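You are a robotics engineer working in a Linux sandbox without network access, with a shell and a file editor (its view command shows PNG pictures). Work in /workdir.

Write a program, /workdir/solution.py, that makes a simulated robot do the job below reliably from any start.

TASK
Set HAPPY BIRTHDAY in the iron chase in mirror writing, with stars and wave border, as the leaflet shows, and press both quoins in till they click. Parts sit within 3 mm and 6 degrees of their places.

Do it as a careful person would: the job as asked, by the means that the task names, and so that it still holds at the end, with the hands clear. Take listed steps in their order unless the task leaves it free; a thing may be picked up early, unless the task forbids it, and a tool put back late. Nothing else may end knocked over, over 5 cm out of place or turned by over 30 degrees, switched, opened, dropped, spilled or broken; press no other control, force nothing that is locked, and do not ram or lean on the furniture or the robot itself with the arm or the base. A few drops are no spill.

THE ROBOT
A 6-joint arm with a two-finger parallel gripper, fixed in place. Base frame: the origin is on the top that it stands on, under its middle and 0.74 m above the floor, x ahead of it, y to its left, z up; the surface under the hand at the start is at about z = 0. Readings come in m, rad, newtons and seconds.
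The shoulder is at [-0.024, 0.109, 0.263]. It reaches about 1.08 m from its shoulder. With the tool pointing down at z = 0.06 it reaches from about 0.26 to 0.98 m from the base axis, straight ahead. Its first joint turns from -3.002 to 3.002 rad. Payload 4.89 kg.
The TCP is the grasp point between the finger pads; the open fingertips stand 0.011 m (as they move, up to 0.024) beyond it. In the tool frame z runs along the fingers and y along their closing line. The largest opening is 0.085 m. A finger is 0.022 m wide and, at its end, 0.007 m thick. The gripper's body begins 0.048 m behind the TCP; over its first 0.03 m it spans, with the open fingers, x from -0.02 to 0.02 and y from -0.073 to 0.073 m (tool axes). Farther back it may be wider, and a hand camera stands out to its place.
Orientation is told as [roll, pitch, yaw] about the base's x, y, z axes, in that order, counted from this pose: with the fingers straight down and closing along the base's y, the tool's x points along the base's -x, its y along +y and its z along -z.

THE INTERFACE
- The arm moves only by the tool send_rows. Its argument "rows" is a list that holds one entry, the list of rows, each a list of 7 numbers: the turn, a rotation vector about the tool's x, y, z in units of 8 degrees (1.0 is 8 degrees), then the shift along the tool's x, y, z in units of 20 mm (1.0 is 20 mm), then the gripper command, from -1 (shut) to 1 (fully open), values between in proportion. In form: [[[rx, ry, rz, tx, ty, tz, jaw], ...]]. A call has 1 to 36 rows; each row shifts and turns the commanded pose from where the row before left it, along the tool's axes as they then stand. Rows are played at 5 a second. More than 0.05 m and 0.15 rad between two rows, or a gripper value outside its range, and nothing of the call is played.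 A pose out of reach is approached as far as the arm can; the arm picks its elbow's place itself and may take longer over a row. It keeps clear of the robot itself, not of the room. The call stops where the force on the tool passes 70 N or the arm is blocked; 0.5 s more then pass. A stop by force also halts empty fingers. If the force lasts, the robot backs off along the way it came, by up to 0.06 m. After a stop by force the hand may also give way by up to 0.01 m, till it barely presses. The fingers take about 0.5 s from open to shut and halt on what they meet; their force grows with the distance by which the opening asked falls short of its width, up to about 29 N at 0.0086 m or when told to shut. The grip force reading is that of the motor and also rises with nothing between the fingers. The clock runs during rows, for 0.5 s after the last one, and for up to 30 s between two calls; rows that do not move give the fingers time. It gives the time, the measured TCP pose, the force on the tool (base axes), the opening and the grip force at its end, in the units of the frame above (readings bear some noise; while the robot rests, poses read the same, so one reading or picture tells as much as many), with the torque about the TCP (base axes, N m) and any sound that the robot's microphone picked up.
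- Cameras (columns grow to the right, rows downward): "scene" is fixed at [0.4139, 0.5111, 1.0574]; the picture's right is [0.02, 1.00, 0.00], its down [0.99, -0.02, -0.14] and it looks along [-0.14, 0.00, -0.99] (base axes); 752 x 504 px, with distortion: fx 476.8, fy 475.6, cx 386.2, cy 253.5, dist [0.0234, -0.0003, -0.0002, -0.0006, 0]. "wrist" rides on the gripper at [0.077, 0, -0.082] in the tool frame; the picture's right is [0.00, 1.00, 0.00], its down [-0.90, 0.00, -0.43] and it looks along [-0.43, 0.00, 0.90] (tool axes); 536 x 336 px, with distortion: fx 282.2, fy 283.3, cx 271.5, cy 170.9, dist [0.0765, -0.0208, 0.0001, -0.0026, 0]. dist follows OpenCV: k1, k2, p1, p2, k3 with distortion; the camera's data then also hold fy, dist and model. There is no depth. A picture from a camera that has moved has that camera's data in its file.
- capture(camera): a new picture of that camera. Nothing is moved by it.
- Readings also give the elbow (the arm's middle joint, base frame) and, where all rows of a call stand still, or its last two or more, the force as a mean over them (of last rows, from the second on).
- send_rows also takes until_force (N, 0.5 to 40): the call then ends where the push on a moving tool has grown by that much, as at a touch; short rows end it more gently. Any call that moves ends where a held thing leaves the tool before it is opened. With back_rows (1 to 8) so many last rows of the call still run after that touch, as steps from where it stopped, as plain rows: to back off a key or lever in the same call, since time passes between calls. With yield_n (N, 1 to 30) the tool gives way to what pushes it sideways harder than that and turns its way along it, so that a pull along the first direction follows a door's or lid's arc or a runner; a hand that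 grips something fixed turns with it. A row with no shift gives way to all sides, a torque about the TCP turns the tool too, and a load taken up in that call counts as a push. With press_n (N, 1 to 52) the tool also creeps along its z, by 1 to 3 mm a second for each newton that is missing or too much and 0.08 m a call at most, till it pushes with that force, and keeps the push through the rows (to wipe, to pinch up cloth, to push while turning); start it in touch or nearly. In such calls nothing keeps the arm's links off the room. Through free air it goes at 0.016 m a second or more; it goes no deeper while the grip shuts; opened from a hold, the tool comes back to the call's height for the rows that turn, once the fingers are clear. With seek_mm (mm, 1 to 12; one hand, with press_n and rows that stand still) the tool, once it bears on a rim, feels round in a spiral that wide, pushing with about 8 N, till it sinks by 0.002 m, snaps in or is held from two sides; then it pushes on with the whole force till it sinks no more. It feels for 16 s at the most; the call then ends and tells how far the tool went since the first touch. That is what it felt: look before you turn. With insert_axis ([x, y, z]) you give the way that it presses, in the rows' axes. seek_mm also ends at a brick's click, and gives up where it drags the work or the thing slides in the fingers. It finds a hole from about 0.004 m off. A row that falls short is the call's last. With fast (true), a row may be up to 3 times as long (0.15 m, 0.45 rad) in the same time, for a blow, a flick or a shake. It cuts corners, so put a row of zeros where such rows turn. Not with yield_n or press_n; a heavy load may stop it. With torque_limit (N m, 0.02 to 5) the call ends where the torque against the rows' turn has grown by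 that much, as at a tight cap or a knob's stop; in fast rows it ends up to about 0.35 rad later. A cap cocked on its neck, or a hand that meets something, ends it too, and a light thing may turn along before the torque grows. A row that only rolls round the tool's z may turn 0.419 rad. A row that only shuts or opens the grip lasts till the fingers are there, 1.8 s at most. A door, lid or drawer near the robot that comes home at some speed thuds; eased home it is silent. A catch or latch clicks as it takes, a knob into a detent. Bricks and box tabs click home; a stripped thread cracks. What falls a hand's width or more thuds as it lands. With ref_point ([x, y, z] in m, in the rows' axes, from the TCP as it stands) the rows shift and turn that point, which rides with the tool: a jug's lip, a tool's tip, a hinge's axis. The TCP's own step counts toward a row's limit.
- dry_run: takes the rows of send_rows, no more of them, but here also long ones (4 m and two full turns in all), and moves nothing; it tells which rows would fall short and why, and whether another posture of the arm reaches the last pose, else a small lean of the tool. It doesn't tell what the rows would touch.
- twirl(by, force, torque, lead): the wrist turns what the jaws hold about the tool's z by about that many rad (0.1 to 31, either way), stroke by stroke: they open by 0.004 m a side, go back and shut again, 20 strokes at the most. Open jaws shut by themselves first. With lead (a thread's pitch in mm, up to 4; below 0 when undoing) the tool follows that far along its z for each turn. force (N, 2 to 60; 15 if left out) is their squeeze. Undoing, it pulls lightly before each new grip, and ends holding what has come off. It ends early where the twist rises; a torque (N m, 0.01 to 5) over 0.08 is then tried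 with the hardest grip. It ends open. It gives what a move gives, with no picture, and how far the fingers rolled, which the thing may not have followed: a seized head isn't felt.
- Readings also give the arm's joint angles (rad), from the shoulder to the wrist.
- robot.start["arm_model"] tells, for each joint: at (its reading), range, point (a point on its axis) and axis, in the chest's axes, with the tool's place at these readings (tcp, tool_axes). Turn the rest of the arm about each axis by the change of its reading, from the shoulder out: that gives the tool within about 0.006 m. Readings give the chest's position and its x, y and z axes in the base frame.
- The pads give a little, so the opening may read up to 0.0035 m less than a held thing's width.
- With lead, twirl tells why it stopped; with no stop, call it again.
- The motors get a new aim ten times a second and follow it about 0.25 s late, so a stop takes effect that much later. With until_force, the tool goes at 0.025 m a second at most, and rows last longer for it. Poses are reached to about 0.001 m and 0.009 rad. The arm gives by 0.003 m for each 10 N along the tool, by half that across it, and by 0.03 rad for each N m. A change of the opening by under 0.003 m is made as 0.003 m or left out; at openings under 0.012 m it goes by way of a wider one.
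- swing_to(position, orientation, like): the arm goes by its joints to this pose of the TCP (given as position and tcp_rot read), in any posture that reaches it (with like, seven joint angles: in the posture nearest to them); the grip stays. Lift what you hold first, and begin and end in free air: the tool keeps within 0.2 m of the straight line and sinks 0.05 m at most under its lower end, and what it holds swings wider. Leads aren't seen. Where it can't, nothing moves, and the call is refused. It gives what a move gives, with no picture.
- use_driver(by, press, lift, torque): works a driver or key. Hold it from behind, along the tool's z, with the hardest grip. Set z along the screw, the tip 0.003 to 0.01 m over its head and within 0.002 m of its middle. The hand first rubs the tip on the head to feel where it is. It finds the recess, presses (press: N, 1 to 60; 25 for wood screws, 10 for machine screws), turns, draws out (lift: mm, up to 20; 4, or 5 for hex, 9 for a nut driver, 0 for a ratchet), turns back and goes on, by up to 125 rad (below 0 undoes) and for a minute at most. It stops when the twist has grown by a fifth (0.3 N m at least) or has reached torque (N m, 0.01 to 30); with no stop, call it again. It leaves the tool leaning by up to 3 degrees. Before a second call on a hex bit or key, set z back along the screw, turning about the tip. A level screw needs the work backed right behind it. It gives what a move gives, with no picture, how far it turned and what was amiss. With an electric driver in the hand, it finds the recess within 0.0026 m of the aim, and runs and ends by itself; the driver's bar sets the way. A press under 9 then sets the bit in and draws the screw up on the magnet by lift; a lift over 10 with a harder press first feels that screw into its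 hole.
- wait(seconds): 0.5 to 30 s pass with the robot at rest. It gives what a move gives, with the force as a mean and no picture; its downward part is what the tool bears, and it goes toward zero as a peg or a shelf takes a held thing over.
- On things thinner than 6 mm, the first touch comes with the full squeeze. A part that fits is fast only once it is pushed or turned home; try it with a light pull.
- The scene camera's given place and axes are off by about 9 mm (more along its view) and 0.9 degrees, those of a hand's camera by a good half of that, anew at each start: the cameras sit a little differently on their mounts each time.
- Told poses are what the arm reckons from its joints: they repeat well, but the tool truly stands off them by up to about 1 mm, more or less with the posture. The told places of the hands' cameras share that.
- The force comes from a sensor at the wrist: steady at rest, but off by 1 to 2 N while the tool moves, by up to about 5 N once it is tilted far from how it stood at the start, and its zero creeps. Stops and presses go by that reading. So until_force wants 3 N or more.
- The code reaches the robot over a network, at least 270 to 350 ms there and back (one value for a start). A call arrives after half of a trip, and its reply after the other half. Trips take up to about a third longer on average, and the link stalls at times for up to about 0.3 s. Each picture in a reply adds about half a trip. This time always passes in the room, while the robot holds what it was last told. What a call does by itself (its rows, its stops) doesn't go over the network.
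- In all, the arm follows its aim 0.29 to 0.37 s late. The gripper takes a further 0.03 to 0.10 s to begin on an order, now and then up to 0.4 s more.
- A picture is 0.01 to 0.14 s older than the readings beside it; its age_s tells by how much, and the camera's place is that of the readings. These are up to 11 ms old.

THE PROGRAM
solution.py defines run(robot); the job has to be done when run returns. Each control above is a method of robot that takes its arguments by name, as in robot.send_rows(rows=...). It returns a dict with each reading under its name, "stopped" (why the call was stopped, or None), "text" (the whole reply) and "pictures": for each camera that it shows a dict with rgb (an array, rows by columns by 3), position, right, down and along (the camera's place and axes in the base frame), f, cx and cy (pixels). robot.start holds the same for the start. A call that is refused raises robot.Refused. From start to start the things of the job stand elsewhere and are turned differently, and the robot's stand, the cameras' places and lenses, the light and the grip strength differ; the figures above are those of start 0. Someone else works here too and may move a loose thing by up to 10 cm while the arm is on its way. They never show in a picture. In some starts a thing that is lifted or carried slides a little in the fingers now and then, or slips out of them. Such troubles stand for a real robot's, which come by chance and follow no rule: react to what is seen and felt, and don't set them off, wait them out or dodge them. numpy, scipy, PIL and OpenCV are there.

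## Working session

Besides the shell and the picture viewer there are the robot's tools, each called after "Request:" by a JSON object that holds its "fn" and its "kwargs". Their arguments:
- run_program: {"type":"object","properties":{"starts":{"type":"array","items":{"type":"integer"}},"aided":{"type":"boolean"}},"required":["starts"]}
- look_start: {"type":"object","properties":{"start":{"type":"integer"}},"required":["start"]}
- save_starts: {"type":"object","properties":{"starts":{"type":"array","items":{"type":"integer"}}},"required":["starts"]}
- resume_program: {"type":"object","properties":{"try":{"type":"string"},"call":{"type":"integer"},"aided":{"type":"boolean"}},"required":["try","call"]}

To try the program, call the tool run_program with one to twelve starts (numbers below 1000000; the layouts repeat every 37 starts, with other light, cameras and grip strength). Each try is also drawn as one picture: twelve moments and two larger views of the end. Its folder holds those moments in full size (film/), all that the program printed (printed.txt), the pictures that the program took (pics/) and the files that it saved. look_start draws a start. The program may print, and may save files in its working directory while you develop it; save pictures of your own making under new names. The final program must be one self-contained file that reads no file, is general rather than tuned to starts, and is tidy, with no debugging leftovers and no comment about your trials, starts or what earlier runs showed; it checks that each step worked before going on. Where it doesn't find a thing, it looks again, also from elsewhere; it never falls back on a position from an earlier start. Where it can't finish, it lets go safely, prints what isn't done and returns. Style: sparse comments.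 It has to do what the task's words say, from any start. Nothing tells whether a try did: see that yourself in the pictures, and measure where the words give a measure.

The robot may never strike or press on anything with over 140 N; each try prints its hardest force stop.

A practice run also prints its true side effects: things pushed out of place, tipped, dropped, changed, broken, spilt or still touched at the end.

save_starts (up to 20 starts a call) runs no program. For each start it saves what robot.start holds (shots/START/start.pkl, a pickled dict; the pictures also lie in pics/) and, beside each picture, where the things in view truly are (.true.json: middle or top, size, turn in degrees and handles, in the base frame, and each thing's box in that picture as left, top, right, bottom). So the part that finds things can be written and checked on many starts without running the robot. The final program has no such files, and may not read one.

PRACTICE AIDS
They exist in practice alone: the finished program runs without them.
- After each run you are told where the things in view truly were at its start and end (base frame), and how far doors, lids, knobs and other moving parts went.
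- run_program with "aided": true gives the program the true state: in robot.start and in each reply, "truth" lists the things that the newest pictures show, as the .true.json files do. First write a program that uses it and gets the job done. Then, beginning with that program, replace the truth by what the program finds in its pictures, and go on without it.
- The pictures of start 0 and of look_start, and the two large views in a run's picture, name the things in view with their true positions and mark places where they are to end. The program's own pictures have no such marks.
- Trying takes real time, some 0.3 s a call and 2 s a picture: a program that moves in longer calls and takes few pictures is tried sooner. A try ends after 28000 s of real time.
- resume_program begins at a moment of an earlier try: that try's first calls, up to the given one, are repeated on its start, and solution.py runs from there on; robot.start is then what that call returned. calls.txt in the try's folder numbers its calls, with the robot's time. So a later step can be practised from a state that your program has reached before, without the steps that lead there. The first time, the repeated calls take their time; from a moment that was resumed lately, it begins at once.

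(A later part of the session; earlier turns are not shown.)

Request:
{"fn": "run_program", "kwargs": {"starts": [0,2,4,5,6,8,15,22,25,27,31,34], "aided": true}}

```text
start 0: the program ran to its end; ended at 1428 s after 527 calls; force stops 0; side effects: none; picture: runs/013_start0/film.png
truly, at the start (base frame, m): iron chase middle [0.201, 0.59, 0.019], turned 45.0 degrees; star block middle [-0.012, 0.49, 0.021], turned 51.0 degrees; letter h block middle [0.039, 0.525, 0.021], turned 0.0 degrees; letter a block middle [0.377, 0.627, 0.021], turned 85.0 degrees; letter p block middle [0.271, 0.375, 0.012], turned -119.0 degrees; letter p block middle [0.016, 0.589, 0.021], turned -87.0 degrees; letter y block middle [0.333, 0.848, 0.021], turned -55.0 degrees; star block middle [0.433, 0.866, 0.021], turned 174.0 degrees; letter b block middle [0.261, 0.764, 0.021], turned 39.0 degrees; letter i block middle [0.272, 0.439, 0.012], turned 43.0 degrees; letter r block middle [0.295, 0.896, 0.021], turned 113.0 degrees; letter t block middle [0.012, 0.433, 0.021], turned -118.0 degrees; letter h block middle [0.453, 0.764, 0.021], turned 53.0 degrees; letter d block middle [-0.033, 0.34, 0.021], turned 130.0 degrees; letter a block middle [0.377, 0.711, 0.021], turned 82.0 degrees; letter y block middle [-0.098, 0.441, 0.021], turned 176.0 degrees
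truly, at the end (base frame, m): iron chase middle [0.202, 0.591, 0.019], turned 45.0 degrees; star block middle [0.217, 0.671, 0.029], turned 45.0 degrees; letter h block middle [0.203, 0.657, 0.029], turned 45.0 degrees; letter a block middle [0.191, 0.644, 0.029], turned 45.0 degrees; letter p block middle [0.164, 0.618, 0.029], turned 45.0 degrees; letter p block middle [0.178, 0.631, 0.029], turned 45.0 degrees; letter y block middle [0.15, 0.604, 0.029], turned 45.0 degrees; star block middle [0.135, 0.589, 0.029], turned 45.0 degrees; letter b block middle [0.256, 0.636, 0.029], turned 45.0 degrees; letter i block middle [0.245, 0.626, 0.029], turned 45.0 degrees; letter r block middle [0.234, 0.614, 0.029], turned 45.0 degrees; letter t block middle [0.222, 0.602, 0.029], turned 45.0 degrees; letter h block middle [0.21, 0.59, 0.029], turned 45.0 degrees; letter d block middle [0.198, 0.578, 0.029], turned 45.0 degrees; letter a block middle [0.185, 0.565, 0.029], turned 45.0 degrees; letter y block middle [0.172, 0.552, 0.029], turned 45.0 degrees
2 troubles; 527 The forme is set, and both quoins have clicked. 527 time 1427.2 cpu 169 calls 527 pictures 149

start 2: the program ran to its end; ended at 1740 s after 611 calls; force stops 0; side effects: none; picture: runs/013_start2/film.png
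truly, at the start (base frame, m): iron chase middle [0.151, -0.51, 0.019], turned 68.0 degrees; star block middle [0.237, -0.126, 0.017], turned 175.0 degrees; letter h block middle [0.334, -0.363, 0.021], turned 148.0 degrees; letter a block middle [0.186, -0.691, 0.021], turned 5.0 degrees; letter p block middle [0.277, -0.179, 0.021], turned -147.0 degrees; letter p block middle [0.24, -0.345, 0.021], turned -93.0 degrees; letter y block middle [0.287, -0.878, 0.021], turned 162.0 degrees; star block middle [0.368, -0.834, 0.021], turned 62.0 degrees; letter b block middle [0.318, -0.656, 0.021], turned 102.0 degrees; letter i block middle [0.251, -0.244, 0.021], turned -132.0 degrees; letter r block middle [0.218, -0.861, 0.021], turned 128.0 degrees; letter t block middle [0.125, -0.349, 0.021], turned -90.0 degrees; letter h block middle [0.144, -0.666, 0.021], turned 35.0 degrees; letter d block middle [0.087, -0.291, 0.009], turned -62.0 degrees; letter a block middle [0.175, -0.789, 0.021], turned -87.0 degrees; letter y block middle [0.336, -0.152, 0.021], turned -159.0 degrees
truly, at the end (base frame, m): iron chase middle [0.152, -0.51, 0.019], turned 68.0 degrees; star block middle [0.091, -0.538, 0.029], turned 68.0 degrees; letter h block middle [0.127, -0.449, 0.029], turned 68.0 degrees; letter a block middle [0.12, -0.465, 0.029], turned 68.0 degrees; letter p block middle [0.106, -0.5, 0.029], turned 68.0 degrees; letter p block middle [0.114, -0.482, 0.029], turned 68.0 degrees; letter y block middle [0.099, -0.519, 0.029], turned 68.0 degrees; star block middle [0.134, -0.43, 0.029], turned 68.0 degrees; letter b block middle [0.184, -0.448, 0.029], turned 68.0 degrees; letter i block middle [0.178, -0.461, 0.029], turned -112.0 degrees; letter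 r block middle [0.172, -0.476, 0.029], turned 68.0 degrees; letter t block middle [0.166, -0.492, 0.029], turned 68.0 degrees; letter h block middle [0.144, -0.666, 0.021], turned 35.0 degrees; letter a block middle [0.175, -0.789, 0.021], turned -87.0 degrees; wave border middle [0.303, -0.501, 0.021], turned -91.0 degrees; spring quoin middle [0.401, -0.333, 0.018], turned 30.0 degrees
8 troubles; 611 Not done: the quoin of line 2 is not pressed in. 611 time 1738.6 cpu 431 calls 611 pictures 210

start 4: the program ran to its end; ended at 1374 s after 485 calls; force stops 0; side effects: none; picture: runs/013_start4/film.png
truly, at the start (base frame, m): iron chase middle [0.237, 0.562, 0.019], turned -132.0 degrees; star block middle [-0.085, 0.533, 0.021], turned 57.0 degrees; letter h block middle [-0.041, 0.554, 0.021], turned 57.0 degrees; letter a block middle [0.401, 0.599, 0.009], turned 98.0 degrees; letter p block middle [0.285, 0.362, 0.012], turned -137.0 degrees; letter p block middle [0.063, 0.575, 0.021], turned -142.0 degrees; letter y block middle [0.436, 0.853, 0.021], turned 57.0 degrees; star block middle [0.27, 0.865, 0.021], turned 83.0 degrees; letter b block middle [0.183, 0.844, 0.008], turned 165.0 degrees; letter i block middle [-0.028, 0.366, 0.021], turned -128.0 degrees; letter r block middle [0.287, 0.923, 0.021], turned -154.0 degrees; letter t block middle [0.244, 0.339, 0.012], turned 174.0 degrees; letter h block middle [0.354, 0.672, 0.021], turned 45.0 degrees; letter d block middle [0.11, 0.382, 0.021], turned 124.0 degrees; letter a block middle [0.456, 0.798, 0.021], turned 66.0 degrees; letter y block middle [-0.134, 0.444, 0.021], turned 17.0 degrees
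truly, at the end (base frame, m): iron chase middle [0.237, 0.562, 0.019], turned -132.0 degrees; star block middle [0.303, 0.568, 0.029], turned -132.0 degrees; letter h block middle [0.228, 0.563, 0.029], turned -132.0 degrees; letter a block middle [0.252, 0.589, 0.029], turned -132.0 degrees; letter p block middle [0.276, 0.537, 0.029], turned -132.0 degrees; letter p block middle [0.263, 0.523, 0.029], turned -132.0 degrees; letter y block middle [0.264, 0.603, 0.029], turned -132.0 degrees; star block middle [0.225, 0.481, 0.029], turned -132.0 degrees; letter b block middle [0.185, 0.515, 0.029], turned -132.0 degrees; letter i block middle [0.195, 0.526, 0.029], turned -132.0 degrees; letter r block middle [0.205, 0.537, 0.029], turned -132.0 degrees; letter t block middle [0.217, 0.55, 0.029], turned -132.0 degrees; letter h block middle [0.238, 0.496, 0.029], turned -132.0 degrees; letter d block middle [0.24, 0.576, 0.029], turned -132.0 degrees; letter a block middle [0.25, 0.51, 0.029], turned -132.0 degrees; letter y block middle [0.289, 0.552, 0.029], turned -132.0 degrees
0 troubles; 485 The forme is set, and both quoins have clicked. 485 time 1373.4 cpu 158 calls 485 pictures 125

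start 5: the program ran to its end; ended at 1415 s after 500 calls; force stops 0; side effects: none; picture: runs/013_start5/film.png
truly, at the start (base frame, m): iron chase middle [0.467, -0.287, 0.015], turned -41.0 degrees; star block middle [0.452, 0.123, 0.021], turned -9.0 degrees; letter h block middle [0.692, -0.228, 0.021], turned -149.0 degrees; letter a block middle [0.787, -0.465, 0.021], turned -165.0 degrees; letter p block middle [0.34, 0.051, 0.021], turned -88.0 degrees; letter p block middle [0.677, -0.17, 0.021], turned -136.0 degrees; letter y block middle [0.921, -0.383, 0.021], turned -141.0 degrees; star block middle [0.85, -0.36, 0.021], turned -71.0 degrees; letter b block middle [0.6, -0.017, 0.021], turned 115.0 degrees; letter i block middle [0.342, -0.049, 0.021], turned -12.0 degrees; letter r block middle [0.934, -0.277, 0.012], turned 63.0 degrees; letter t block middle [0.42, -0.023, 0.021], turned -83.0 degrees; letter h block middle [0.606, -0.419, 0.009], turned 179.0 degrees; letter d block middle [0.255, -0.168, 0.012], turned 81.0 degrees; letter a block middle [0.75, -0.44, 0.021], turned -42.0 degrees; letter y block middle [0.529, 0.098, 0.021], turned 79.0 degrees
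truly, at the end (base frame, m): iron chase middle [0.466, -0.288, 0.015], turned -42.0 degrees; star block middle [0.46, -0.223, 0.028], turned -42.0 degrees; letter h block middle [0.532, -0.287, 0.028], turned -42.0 degrees; letter a block middle [0.439, -0.274, 0.024], turned -42.0 degrees; letter p block middle [0.49, -0.25, 0.028], turned -42.0 degrees; letter p block middle [0.504, -0.263, 0.028], turned -42.0 degrees; letter y block middle [0.425, -0.262, 0.024], turned -42.0 degrees; star block middle [0.546, -0.3, 0.028], turned -42.0 degrees; letter b block middle [0.514, -0.34, 0.024], turned -42.0 degrees; letter i block middle [0.503, -0.331, 0.024], turned 138.0 degrees; letter r block middle [0.491, -0.32, 0.024], turned -42.0 degrees; letter t block middle [0.478, -0.309, 0.024], turned -42.0 degrees; letter h block middle [0.465, -0.298, 0.024], turned -42.0 degrees; letter d block middle [0.452, -0.286, 0.024], turned -42.0 degrees; letter a block middle [0.518, -0.275, 0.028], turned -42.0 degrees; letter y block middle [0.476, -0.237, 0.028], turned -42.0 degrees
0 troubles; 500 The forme is set, and both quoins have clicked. 500 time 1414.5 cpu 170 calls 500 pictures 132

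start 6: the program did not end by itself; ended at 462 s after 198 calls; force stops 0; side effects: none; picture: runs/013_start6/film.png
truly, at the start (base frame, m): iron chase middle [0.21, -0.535, 0.017], turned 177.0 degrees; star block middle [0.44, -0.256, 0.021], turned -170.0 degrees; letter h block middle [0.367, -0.428, 0.021], turned -144.0 degrees; letter a block middle [0.225, -0.782, 0.021], turned -96.0 degrees; letter p block middle [0.274, -0.194, 0.021], turned 99.0 degrees; letter p block middle [0.285, -0.41, 0.021], turned 148.0 degrees; letter y block middle [0.366, -0.942, 0.017], turned 11.0 degrees; star block middle [0.31, -0.856, 0.021], turned -128.0 degrees; letter b block middle [0.378, -0.713, 0.021], turned 69.0 degrees; letter i block middle [0.255, -0.241, 0.021], turned -112.0 degrees; letter r block middle [0.273, -0.911, 0.021], turned -85.0 degrees; letter t block middle [0.156, -0.386, 0.012], turned -178.0 degrees; letter h block middle [0.234, -0.716, 0.021], turned -40.0 degrees; letter d block middle [0.154, -0.291, 0.017], turned 123.0 degrees; letter a block middle [0.203, -0.819, 0.021], turned -92.0 degrees; letter y block middle [0.414, -0.201, 0.021], turned -58.0 degrees
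truly, at the end (base frame, m): iron chase middle [0.21, -0.535, 0.017], turned 177.0 degrees; star block middle [0.31, -0.351, 0.021], turned -150.0 degrees; letter h block middle [0.367, -0.428, 0.021], turned -144.0 degrees; letter a block middle [0.178, -0.579, 0.027], turned 177.0 degrees; letter p block middle [0.215, -0.581, 0.028], turned 177.0 degrees; letter p block middle [0.196, -0.58, 0.027], turned 177.0 degrees; letter y block middle [0.366, -0.942, 0.017], turned 11.0 degrees; star block middle [0.14, -0.577, 0.026], turned 177.0 degrees; letter b block middle [0.378, -0.713, 0.021], turned 69.0 degrees; letter i block middle [0.255, -0.241, 0.021], turned -112.0 degrees; letter r block middle [0.273, -0.911, 0.021], turned -85.0 degrees; letter h block middle [0.16, -0.578, 0.027], turned 177.0 degrees; letter a block middle [0.203, -0.819, 0.021], turned -92.0 degrees; letter y block middle [0.414, -0.201, 0.021], turned -58.0 degrees; wave border middle [0.471, -0.379, 0.009], turned -89.0 degrees; spring quoin middle [0.192, -0.711, 0.02], turned 180.0 degrees

start 8: the simulator could not run this start; take another

start 15: the program ran to its end; ended at 729 s after 93 calls; force stops 0; side effects: none; picture: runs/013_start15/film.png
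truly, at the start (base frame, m): iron chase middle [0.528, -0.305, 0.019], turned -125.0 degrees; star block middle [0.42, -0.058, 0.021], turned -39.0 degrees; letter h block middle [0.51, -0.108, 0.021], turned 54.0 degrees; letter a block middle [0.696, -0.517, 0.021], turned 40.0 degrees; letter p block middle [0.276, -0.362, 0.012], turned -38.0 degrees; letter p block middle [0.449, -0.12, 0.021], turned 97.0 degrees; letter y block middle [0.853, -0.31, 0.01], turned 4.0 degrees; star block middle [0.837, -0.515, 0.011], turned 114.0 degrees; letter b block middle [0.732, -0.364, 0.021], turned 71.0 degrees; letter i block middle [0.205, -0.093, 0.021], turned -68.0 degrees; letter r block middle [0.764, -0.458, 0.021], turned 13.0 degrees; letter t block middle [0.328, -0.25, 0.017], turned -39.0 degrees; letter h block middle [0.602, -0.424, 0.021], turned -45.0 degrees; letter d block middle [0.345, -0.047, 0.021], turned -73.0 degrees; letter a block middle [0.759, -0.572, 0.017], turned -90.0 degrees; letter y block middle [0.448, 0.042, 0.021], turned -31.0 degrees
truly, at the end (base frame, m): iron chase middle [0.528, -0.305, 0.019], turned -125.0 degrees; star block middle [0.42, -0.058, 0.021], turned -39.0 degrees; letter h block middle [0.51, -0.108, 0.021], turned 54.0 degrees; letter a block middle [0.696, -0.517, 0.021], turned 40.0 degrees; letter p block middle [0.276, -0.362, 0.012], turned -38.0 degrees; letter p block middle [0.449, -0.12, 0.021], turned 97.0 degrees; letter y block middle [0.853, -0.31, 0.01], turned 4.0 degrees; star block middle [0.837, -0.515, 0.011], turned 114.0 degrees; letter b block middle [0.732, -0.364, 0.021], turned 71.0 degrees; letter i block middle [0.205, -0.093, 0.021], turned -68.0 degrees; letter r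 block middle [0.764, -0.458, 0.021], turned 13.0 degrees; letter t block middle [0.328, -0.25, 0.017], turned -39.0 degrees; letter h block middle [0.602, -0.424, 0.021], turned -45.0 degrees; letter d block middle [0.345, -0.047, 0.021], turned -73.0 degrees; letter a block middle [0.759, -0.572, 0.017], turned -90.0 degrees; letter y block middle [0.448, 0.042, 0.021], turned -31.0 degrees
10 troubles; 93 Not done: the quoin of line 2 is not pressed in. 93 time 728.4 cpu 1690 calls 93 pictures 44

start 22: the simulator could not run this start; take another

start 25: the program ran to its end; ended at 1902 s after 574 calls; force stops 0; side effects: none; picture: runs/013_start25/film.png
truly, at the start (base frame, m): iron chase middle [0.201, 0.59, 0.019], turned 45.0 degrees; star block middle [-0.093, 0.469, 0.021], turned -119.0 degrees; letter h block middle [-0.006, 0.584, 0.021], turned 0.0 degrees; letter a block middle [0.43, 0.728, 0.021], turned -15.0 degrees; letter p block middle [0.023, 0.379, 0.021], turned -82.0 degrees; letter p block middle [0.083, 0.642, 0.021], turned 7.0 degrees; letter y block middle [0.309, 0.9, 0.021], turned -141.0 degrees; star block middle [0.466, 0.861, 0.018], turned -68.0 degrees; letter b block middle [0.29, 0.785, 0.021], turned -48.0 degrees; letter i block middle [0.248, 0.454, 0.006], turned 124.0 degrees; letter r block middle [0.399, 0.891, 0.021], turned -103.0 degrees; letter t block middle [0.175, 0.422, 0.021], turned -167.0 degrees; letter h block middle [0.353, 0.654, 0.021], turned 31.0 degrees; letter d block middle [-0.017, 0.409, 0.021], turned -104.0 degrees; letter a block middle [0.449, 0.786, 0.021], turned 12.0 degrees; letter y block middle [-0.113, 0.422, 0.021], turned 118.0 degrees
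truly, at the end (base frame, m): iron chase middle [0.201, 0.591, 0.019], turned 45.0 degrees; star block middle [0.217, 0.671, 0.029], turned 45.0 degrees; letter h block middle [-0.006, 0.584, 0.021], turned 0.0 degrees; letter a block middle [0.19, 0.644, 0.029], turned 45.0 degrees; letter p block middle [0.164, 0.618, 0.029], turned 45.0 degrees; letter p block middle [0.178, 0.631, 0.029], turned 45.0 degrees; letter y block middle [0.411, 0.552, 0.012], turned -120.0 degrees; star block middle [0.507, 0.937, 0.012], turned -66.0 degrees; letter b block middle [0.028, 0.596, 0.021], turned -30.0 degrees; letter i block middle [0.248, 0.454, 0.006], turned 124.0 degrees; letter r block middle [-0.077, 0.489, 0.021], turned 0.0 degrees; letter t block middle [0.175, 0.422, 0.021], turned -167.0 degrees; letter h block middle [0.203, 0.657, 0.029], turned 45.0 degrees; letter d block middle [-0.017, 0.409, 0.021], turned -104.0 degrees; letter a block middle [0.347, 0.488, 0.012], turned -61.0 degrees; letter y block middle [0.15, 0.603, 0.029], turned 45.0 degrees
8 troubles; 574 Not done: the quoin of line 2 is not pressed in. 574 time 1901.0 cpu 336 calls 574 pictures 233

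start 27: the program ran to its end; ended at 1742 s after 647 calls; force stops 0; side effects: none; picture: runs/013_start27/film.png
truly, at the start (base frame, m): iron chase middle [0.275, -0.51, 0.019], turned -90.0 degrees; star block middle [0.372, -0.245, 0.021], turned -41.0 degrees; letter h block middle [0.419, -0.353, 0.021], turned 122.0 degrees; letter a block middle [0.235, -0.714, 0.021], turned -124.0 degrees; letter p block middle [0.294, -0.155, 0.021], turned -117.0 degrees; letter p block middle [0.298, -0.33, 0.021], turned -50.0 degrees; letter y block middle [0.391, -0.859, 0.021], turned -76.0 degrees; star block middle [0.249, -0.839, 0.021], turned -40.0 degrees; letter b block middle [0.39, -0.628, 0.021], turned 103.0 degrees; letter i block middle [0.201, -0.178, 0.021], turned 3.0 degrees; letter r block middle [0.351, -0.811, 0.021], turned -90.0 degrees; letter t block middle [0.17, -0.267, 0.021], turned 158.0 degrees; letter h block middle [0.153, -0.663, 0.017], turned -81.0 degrees; letter d block middle [0.285, -0.204, 0.021], turned -50.0 degrees; letter a block middle [0.241, -0.661, 0.021], turned -153.0 degrees; letter y block middle [0.466, -0.232, 0.017], turned -86.0 degrees
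truly, at the end (base frame, m): iron chase middle [0.275, -0.51, 0.019], turned -90.0 degrees; star block middle [0.321, -0.578, 0.029], turned -90.0 degrees; letter h block middle [0.419, -0.353, 0.021], turned 122.0 degrees; letter a block middle [0.235, -0.714, 0.021], turned -124.0 degrees; letter p block middle [0.321, -0.503, 0.029], turned -90.0 degrees; letter p block middle [0.321, -0.522, 0.029], turned -90.0 degrees; letter y block middle [0.391, -0.859, 0.021], turned -76.0 degrees; star block middle [0.321, -0.462, 0.029], turned -90.0 degrees; letter b block middle [0.269, -0.58, 0.029], turned -90.0 degrees; letter i block middle [0.269, -0.566, 0.029], turned -90.0 degrees; letter r block middle [0.269, -0.55, 0.029], turned -90.0 degrees; letter t block middle [0.269, -0.532, 0.029], turned -90.0 degrees; letter h block middle [0.321, -0.558, 0.029], turned -90.0 degrees; letter d block middle [0.285, -0.204, 0.021], turned -50.0 degrees; letter a block middle [0.321, -0.54, 0.029], turned -90.0 degrees; letter y block middle [0.321, -0.483, 0.029], turned -90.0 degrees
10 troubles; 647 Not done: the quoin of line 2 is not pressed in. 647 time 1740.8 cpu 227 calls 647 pictures 245

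start 31: the program ran to its end; ended at 1177 s after 429 calls; force stops 0; side effects: none; picture: runs/013_start31/film.png
truly, at the start (base frame, m): iron chase middle [0.233, 0.538, 0.017], turned 139.0 degrees; star block middle [-0.123, 0.406, 0.021], turned 63.0 degrees; letter h block middle [0.176, 0.704, 0.021], turned -62.0 degrees; letter a block middle [0.4, 0.701, 0.021], turned 106.0 degrees; letter p block middle [0.1, 0.393, 0.021], turned -121.0 degrees; letter p block middle [-0.091, 0.576, 0.01], turned -61.0 degrees; letter y block middle [0.315, 0.897, 0.021], turned -123.0 degrees; star block middle [0.302, 0.801, 0.021], turned -68.0 degrees; letter b block middle [0.245, 0.779, 0.021], turned -136.0 degrees; letter i block middle [0.025, 0.279, 0.021], turned -66.0 degrees; letter r block middle [0.413, 0.873, 0.021], turned 10.0 degrees; letter t block middle [-0.013, 0.434, 0.021], turned 51.0 degrees; letter h block middle [0.424, 0.754, 0.021], turned 54.0 degrees; letter d block middle [0.193, 0.335, 0.012], turned 80.0 degrees; letter a block middle [0.485, 0.822, 0.021], turned 87.0 degrees; letter y block middle [-0.099, 0.331, 0.01], turned 164.0 degrees
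truly, at the end (base frame, m): iron chase middle [0.233, 0.538, 0.017], turned 139.0 degrees; star block middle [0.24, 0.472, 0.027], turned 139.0 degrees; letter h block middle [0.167, 0.535, 0.028], turned 139.0 degrees; letter a block middle [0.18, 0.523, 0.028], turned 139.0 degrees; letter p block middle [0.194, 0.511, 0.028], turned 139.0 degrees; letter p block middle [0.209, 0.498, 0.027], turned 139.0 degrees; letter y block middle [0.223, 0.485, 0.027], turned 139.0 degrees; star block middle [0.152, 0.548, 0.029], turned 139.0 degrees; letter b block middle [0.184, 0.588, 0.029], turned 139.0 degrees; letter i block middle [0.195, 0.579, 0.028], turned -41.0 degrees; letter r block middle [0.207, 0.569, 0.028], turned 139.0 degrees; letter t block middle [0.22, 0.557, 0.028], turned 139.0 degrees; letter h block middle [0.233, 0.546, 0.028], turned 139.0 degrees; letter d block middle [0.246, 0.535, 0.027], turned 139.0 degrees; letter a block middle [0.26, 0.523, 0.027], turned 139.0 degrees; letter y block middle [-0.099, 0.331, 0.01], turned 164.0 degrees
13 troubles; 429 Not done: the quoin of line 2 is not pressed in. 429 time 1176.3 cpu 161 calls 429 pictures 118

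start 34: the program ran to its end; ended at 1624 s after 576 calls; force stops 0; side effects: none; picture: runs/013_start34/film.png
truly, at the start (base frame, m): iron chase middle [0.239, -0.601, 0.019], turned 90.0 degrees; star block middle [0.389, -0.309, 0.021], turned 1.0 degrees; letter h block middle [0.453, -0.358, 0.021], turned 35.0 degrees; letter a block middle [0.236, -0.846, 0.021], turned 128.0 degrees; letter p block middle [0.132, -0.311, 0.012], turned -9.0 degrees; letter p block middle [0.311, -0.349, 0.021], turned -174.0 degrees; letter y block middle [0.323, -0.841, 0.021], turned -57.0 degrees; star block middle [0.382, -0.885, 0.021], turned -62.0 degrees; letter b block middle [0.358, -0.456, 0.021], turned -10.0 degrees; letter i block middle [0.092, -0.523, 0.012], turned -13.0 degrees; letter r block middle [0.435, -0.838, 0.021], turned -81.0 degrees; letter t block middle [0.278, -0.227, 0.021], turned 31.0 degrees; letter h block middle [0.225, -0.725, 0.021], turned -90.0 degrees; letter d block middle [0.232, -0.248, 0.021], turned -40.0 degrees; letter a block middle [0.222, -0.942, 0.017], turned 164.0 degrees; letter y block middle [0.354, -0.241, 0.021], turned 79.0 degrees
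truly, at the end (base frame, m): iron chase middle [0.239, -0.601, 0.019], turned 90.0 degrees; star block middle [0.193, -0.533, 0.029], turned 90.0 degrees; letter h block middle [0.245, -0.595, 0.029], turned 90.0 degrees; letter a block middle [0.193, -0.571, 0.029], turned 90.0 degrees; letter p block middle [0.193, -0.59, 0.029], turned 90.0 degrees; letter p block middle [0.193, -0.609, 0.029], turned 90.0 degrees; letter y block middle [0.193, -0.628, 0.029], turned 90.0 degrees; star block middle [0.193, -0.649, 0.029], turned 90.0 degrees; letter b block middle [0.245, -0.531, 0.029], turned 90.0 degrees; letter i block middle [0.245, -0.545, 0.029], turned 90.0 degrees; letter r block middle [0.246, -0.561, 0.029], turned 90.0 degrees; letter t block middle [0.245, -0.579, 0.029], turned 90.0 degrees; letter h block middle [0.193, -0.553, 0.029], turned 90.0 degrees; letter d block middle [0.246, -0.613, 0.029], turned 90.0 degrees; letter a block middle [0.246, -0.631, 0.029], turned 90.0 degrees; letter y block middle [0.245, -0.65, 0.029], turned 90.0 degrees
2 troubles; 576 The forme is set, and both quoins have clicked. 576 time 1622.7 cpu 174 calls 576 pictures 154
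```

```bash
cd /workdir; ls; wc -l src/*; ls runs | tail -30
```

```text
__pycache__
board1.py
boards.pkl
build.sh
cal0.pkl
cal10.pkl
cal_3.pkl
cal_b.pkl
cal_l.pkl
dev.py
ex.py
exp_lib.py
fit1.py
glyph.pkl
mont.py
o1.txt
o2.txt
pics
runs
shots
solution.py
src
start0
stats.py
t1.py
t2.py
t3.py
t4.py
t5.py
t6.py
t7.py
t8.py
t_cal.py
t_glyph.py
t_id.py
t_plan.py
t_plan2.py
v
    81 src/a_base.py
   235 src/b_arm.py
   261 src/c_view.py
   148 src/d_bench.py
    60 src/dev_tail.py
   165 src/e_parts.py
    67 src/exp_data.py
    27 src/exp_dry.py
    33 src/exp_head.py
    59 src/exp_survey.py
   324 src/f_world.py
   248 src/g_plan.py
   375 src/h_job.py
  2083 total
007_start4
007_start5
007_start6
007_start8
007_start9
008_start22
009_start22
010_start2
010_start22
010_start25
010_start31
010_start4
010_start5
010_start6
010_start8
011_start0
011_start3
012_start3
013_start0
013_start15
013_start2
013_start22
013_start25
013_start27
013_start31
013_start34
013_start4
013_start5
013_start6
013_start8
```

```bash
cd /workdir; cat src/a_base.py src/b_arm.py
```

```text
"""Sets HAPPY BIRTHDAY in the chase, with stars and wave border, and locks it with both quoins."""
from functools import cache, cached_property
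from itertools import islice

import cv2
import numpy as np
from scipy.ndimage import gaussian_filter1d, map_coordinates, minimum_filter1d
from scipy.spatial.transform import Rotation

MM = 1e-3
DEG = np.pi / 180
EX, EY, EZ = np.eye(3)
DOWN = np.diag([-1.0, 1.0, -1.0])
inv = np.linalg.inv
norm = np.linalg.norm

BOARD_HALF = np.array([370, 145, 4.5]) * MM
CHASE_HALF = np.array([100.6, 84, 9.5]) * MM
LEAFLET_SLOPE = 60 * DEG
TRAVEL_FLOOR = 0.05


class Trouble(Exception):
    """A step did not work out."""


def turn(axis, angle):
    return Rotation.from_rotvec(np.asarray(axis, float) * angle).as_matrix()


def pose(R=np.eye(3), p=(0, 0, 0)):
    T = np.eye(4)
    T[:3, :3], T[:3, 3] = R, p
    return T


def shifted(T, d):
    return pose(T[:3, :3], T[:3, 3] + d)


def twist(x):
    return pose(Rotation.from_rotvec(x[:3]).as_matrix(), x[3:])


def untwist(T):
    return np.r_[Rotation.from_matrix(T[:3, :3]).as_rotvec(), T[:3, 3]]


def apply(T, P):
    return np.asarray(P) @ T[:3, :3].T + T[:3, 3]


def unit(v):
    return v / np.maximum(norm(v, axis=-1, keepdims=True), 1e-12)


def align(a, b):
    """The least rotation that takes direction a to direction b."""
    axis = np.cross(a + 1e-9 * EX, b)
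    return turn(unit(axis), np.arctan2(norm(axis), a @ b))


def lattice(*axes):
    return np.stack(np.meshgrid(*axes, indexing="ij"), -1).reshape(-1, len(axes))


def corners(half):
    return lattice(*[(-h, h) for h in half])


def box(low, high, frame=np.eye(4)):
    """A box as the pose of its middle and its half sizes."""
    return frame @ pose(p=np.add(low, high) / 2), np.subtract(high, low) / 2


def box_distance(body, P):
    T, half = body
    d = np.abs((P - T[:3, 3]) @ T[:3, :3]) - half
    return norm(np.maximum(d, 0), axis=-1) + np.minimum(d.max(-1), 0)


def fingertip(opening):
    """How far the fingertips stand beyond the TCP."""
    return np.sqrt(0.0575 ** 2 - (opening / 2 - 0.0057) ** 2) - 0.033


def hand_balls(opening):
    """The hand as balls (x, y, z, radius) in the tool frame; the camera comes last."""
    y, z = opening / 2 / MM, fingertip(opening) / MM
    finger = np.vstack([
        lattice(np.linspace(-11, 11, 5), (y, y + 7), (z, z - 6), (0,)),
        lattice((-7.5, 0, 7.5), (y + 3.5,), z - np.array([4, 10, 16, 23, 30]), (3.7,)),
        lattice((-7, 7), (y + 9,), (z - 37,), (7,)),
        lattice((-12, 12), (y + 8,), (z - 46,), (8,)),
        lattice((-8, 8), (y + 25,), (z - 51,), (8,)),
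        lattice((-6, 6), (y / 2 + 43,), (z / 2 - 61,), (9,)),
        lattice((-6, 6), (60,), (-73 - y / 3,), (10,)),
        lattice((-8, 8), (y / 2 + 14,), (z / 2 - 62,), (13,))])
    body = np.vstack([
        lattice((0,), (-22, 0, 22), (-78,), (24,)),
        lattice((0,), (0,), (-115, -145, -175, -205), (43,)),
        lattice((-43,), (-7, 7), (-90, -108), (13,)),
        [(55, 0, -108, 12), (82, 0, -93, 25)]])
    return np.vstack([finger, finger * (1, -1, 1, 1), body]) * MM


class Kinematics:
    """Closed-form model of the arm in its elbow-up posture."""

    RADII = np.array([50] * 7 + [46] * 4 + [58] * 3 + [62] * 4 + [68]) * MM

    def __init__(self, start):
        model = start["arm_model"]
        point, side = np.array(model["point"]), np.array(model["axis"][1])
        tool_z = np.array(model["tool_axes"])[2]
        self.origin = start["chest position"] + point[0]
        self.upper = norm(np.cross(point[3] - point[1], side))
        self.fore = norm(np.cross(point[4] - point[3], side))
        self.offset = (point[6] - point[0]) @ side
        self.neck = norm(np.cross(point[5] - point[6], tool_z))
        self.hand = (model["tcp"] - point[5]) @ tool_z
        self.limits = np.delete(model["range"], 2, 0) + [
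            (0.1, -0.1), (0.1, -0.1), (0.25, -0.1), (0.1, -0.1), (3.4, -0.3), (0.06, -0.06)]

    def solve(self, T):
        """Joint angles, whether they are allowed, and the links as balls, for a stack of poses."""
        z = T[:, :3, 2]
        wrist = T[:, :3, 3] - self.hand * z - self.origin
        reach = np.hypot(wrist[:, 0], wrist[:, 1])
        q1 = np.arctan2(wrist[:, 1], wrist[:, 0]) - np.arcsin(np.minimum(self.offset / reach, 1))
        ahead = np.c_[np.cos(q1), np.sin(q1), 0 * q1]
        side = np.cross(EZ, ahead)
        neck = unit(np.cross(side, z))
        knuckle = wrist + self.neck * neck - self.offset * side
        r, h = (knuckle * ahead).sum(1), knuckle[:, 2]
        bend = (r * r + h * h - self.upper ** 2 - self.fore ** 2) / (2 * self.upper * self.fore)
        q3 = np.arccos(np.clip(bend, -1, 1))
        q2 = np.arctan2(r, h) - np.arctan2(self.fore * np.sin(q3), self.upper + self.fore * np.cos(q3))
        q4 = q2 + q3 - np.arctan2(neck[:, 2], -(neck * ahead).sum(1))
        q5 = np.arccos(np.clip((side * z).sum(1), -1, 1))
        q6 = np.arctan2(-(T[:, :3, 1] * neck).sum(1), (T[:, :3, 0] * neck).sum(1))
        q = np.c_[q1, q2, q3, q4, q5, q6]
        allowed = ((q > self.limits[:, 0]) & (q < self.limits[:, 1])).all(1) & (r > 0.08)
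        elbow = self.upper * (ahead * np.sin(q2)[:, None] + EZ * np.cos(q2)[:, None])
        links = [wrist, wrist - 0.02 * z, wrist + 0.05 * neck]
        links += [knuckle + s * side for s in (self.offset, 0.09, 0.04, -0.01)]
        links += [knuckle + s * (elbow - knuckle) for s in (0.15, 0.35, 0.55, 0.75, 0.88, 1)]
        links += [elbow + 0.07 * side] + [s * elbow + 0.145 * side for s in (0.55, 0.7, 0.85, 1)]
        links += [elbow + 0.17 * side]
        return q, allowed, np.stack(links, 1) + self.origin

    def with_last_joint(self, T, q6):
        now = self.solve(T)[0][:, 5]
        return T @ np.array([pose(turn(EZ, a)) for a in q6 - now])


class Arm:
    """Moves the hand, and keeps it and the links off the stand and the boxes in self.room."""

    STAND = [box((-0.13, -0.226, 0), (0.156, 0.116, 0.106)), box((-0.125, -0.217, 0), (-0.051, -0.143, 1))]

    def __init__(self, robot):
        self.robot, self.state = robot, robot.start
        self.model = Kinematics(robot.start)
        self.aim = self.tool
        self.jaw = self.opening
        self.load = np.zeros((0, 4))
        self.room, self.clicks = [], 0

    @property
    def tool(self):
        return pose(Rotation.from_euler("xyz", self.state["tcp_rot"]).as_matrix() @ DOWN, self.state["position"])

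    @property
    def opening(self):
        return self.state["opening"]

    def follow(self, path, jaw=None, **options):
        """Plays the poses as rows; gives the reason for a stop, or None."""
        if jaw is not None:
            self.jaw = jaw
        command = float(np.clip(self.jaw / 0.0425 - 1, -1, 1))
        for i in range(0, len(path), 36):
            chain = [self.aim, *path[i:i + 36]]
            steps = [untwist(inv(a) @ b) for a, b in zip(chain, chain[1:])]
            rows = [[*map(float, s[:3] / (8 * DEG)), *map(float, s[3:] / 0.02), command] for s in steps]
            self.state = self.robot.send_rows(rows=[rows], **options)
            self.clicks += any(sound in str(self.state.get("heard")) for sound in ("snap", "click"))
            stopped = self.state["stopped"] or ("out of reach" if "out of reach" in self.state["text"] else None)
            if stopped and "row's line" in stopped:
                self.aim = self.nearest_on(chain)
            elif stopped or "press_n" in options:
                self.aim = self.tool
            else:
                self.aim = chain[-1]
            if stopped:
                return stopped
        return None

    def nearest_on(self, chain):
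        here, spots = self.tool[:3, 3], []
        for a, b in zip(chain, chain[1:]):
            d = b[:3, 3] - a[:3, 3]
            spots.append(shifted(a, d * np.clip((here - a[:3, 3]) @ d / max(d @ d, 1e-12), 0, 1)))
        return min(spots, key=lambda T: norm(T[:3, 3] - here))

    @staticmethod
    def line(start, end, step=0.03):
        spin = Rotation.from_matrix(start[:3, :3].T @ end[:3, :3]).as_rotvec()
        d = end[:3, 3] - start[:3, 3]
        n = int(max(norm(d) / step, norm(spin) / 0.13)) + 1
        return [pose(start[:3, :3] @ turn(spin, s), start[:3, 3] + d * s) for s in np.arange(1, n + 1) / n]

    def move(self, goal, step=0.03, jaw=None, **options):
        return self.follow(self.line(self.aim, goal, step), jaw, **options)

    def grip(self, opening):
        self.follow([self.aim] * 2, opening)

    def clearance(self, poses, opening, boxes=(), floor=0.0, load=None):
        """The least gap of hand, load and links to their surroundings for each pose; -1 out of reach."""
        poses = np.asarray(poses)
        _, allowed, links = self.model.solve(poses)
        balls = hand_balls(opening) if load is None else np.vstack([load, hand_balls(opening)])
        gap = np.full(len(poses), -1.0)
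        if not allowed.any():
            return gap
        poses, links = poses[allowed], links[allowed]
        hand = balls[:, :3] @ poses[:, :3, :3].transpose(0, 2, 1) + poses[:, None, :3, 3]
        P, radius = np.concatenate([hand, links], 1), np.r_[balls[:, 3], self.model.RADII]
        least = (P[..., 2] - radius).min(1) - floor
        low, high = P.min(0) - radius[:, None] - 0.03, P.max(0) + radius[:, None] + 0.03
        for T, half in [*self.STAND, *self.room, *boxes]:
            extent = np.abs(T[:3, :3]) @ half
            near = ((low < T[:3, 3] + extent) & (high > T[:3, 3] - extent)).all(1)
            if near.any():
                least = np.minimum(least, (box_distance((T, half), P[:, near]) - radius[near]).min(1))
        column = norm(P[..., :2] - self.model.origin[:2], axis=-1) - radius - 0.07
        own = norm(hand[:, -1:] - links[:, 4:], axis=-1) - balls[-1, 3] - self.model.RADII[4:]
        gap[allowed] = np.min([least, column[:, :len(balls) + 7].min(1), own.min(1)], 0)
        return gap

    def sweep(self, start, end):
        """A path round the base on which the last joint turns evenly and so stays in its range."""
        q6 = self.model.solve(np.array([start, end]))[0][:, 5]
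        a, b = (T[:3, 3] - self.model.origin * (1, 1, 0) for T in (start, end))
        tilt = Rotation.from_matrix(align(start[:3, 2], end[:3, 2])).as_rotvec()
        n = int(max(norm(b - a) / 0.04, np.hypot(norm(tilt), q6[1] - q6[0]) / 0.13)) + 1
        while True:
            s = np.arange(n + 1)[:, None] / n
            places = a + (b - a) * s
            places[:, :2] = unit(places[:, :2]) * (norm(a[:2]) * (1 - s) + norm(b[:2]) * s) + self.model.origin[:2]
            path = np.array([pose(turn(tilt, t) @ start[:3, :3], p) for t, p in zip(s, places)])
            path = self.model.with_last_joint(path, q6[0] + (q6[1] - q6[0]) * s[:, 0])
            steps = np.array([untwist(inv(p) @ q) for p, q in zip(path, path[1:])])
            excess = max(norm(steps[:, :3], axis=1).max() / 0.145, norm(steps[:, 3:], axis=1).max() / 0.045)
            if excess < 1 or n > 200:
                return list(path[1:])
            n = int(n * min(excess, 2)) + 1

    def detours(self, goal):
        """Lists of poses to pass on the way, the plainest first."""
        yield []
        for rise in (0.015, 0.04, 0.09):
            yield [shifted(T, EZ * rise) for T in (self.aim, goal)]
        chance = np.random.default_rng(0)
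        for spread in np.linspace(0.03, 0.2, 150):
            stops = []
            for T in (self.aim, goal):
                upright = align(T[:3, 2], unit(T[:3, 2] - EZ * chance.uniform(0, 10 * spread)))
                offset = chance.uniform((-1, -1, 0), 1) * spread
                stops.append(pose(upright @ T[:3, :3], T[:3, 3] + offset))
            yield stops

    def route(self, goal, boxes=()):
        opening = max(self.opening, self.jaw)

        def gaps(path):
            return self.clearance(path, opening, boxes, TRAVEL_FLOOR, self.load)

        ends = gaps([self.aim, goal])
        needed = min(0.008, ends[1] - 0.001)
        for stops in self.detours(goal):
            if stops and gaps(stops).min() < needed:
                continue
            stops = [self.aim, *stops, goal]
            path = [T for a, b in zip(stops, stops[1:]) for T in self.sweep(a, b)]
            gap = gaps(path)
            freed = np.argmax(gap >= needed)
            if (gap[freed:] >= needed).all() and (np.diff(np.r_[ends[0], gap[:freed]]) > -0.0005).all():
                return path
        raise Trouble("no free path")

    def travel(self, goal, boxes=(), jaw=None):
        """Goes through free air; there the commanded pose is the measured one, whatever earlier pushes left."""
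        if jaw is not None:
            self.jaw = jaw
        for _ in range(3):
            stopped = self.follow(self.route(goal, boxes))
            if stopped:
                raise Trouble(stopped)
            miss = untwist(inv(self.aim) @ self.tool)
            if norm(miss[3:]) < 0.003:
                self.aim = self.aim @ twist(0.15 * miss)
                return
            log("short", miss)
            self.follow([self.aim] * 2)
            self.aim = self.tool
        raise Trouble("the arm fell short")

    def effort(self, poses):
        """Roughly the seconds that it takes to get to each pose."""
        q = self.model.solve(np.array([self.aim, *poses]))[0]
        return (np.abs(q[1:] - q[0]) * (2, 1, 1, 1.2, 1.2, 1.4)).max(1)
```

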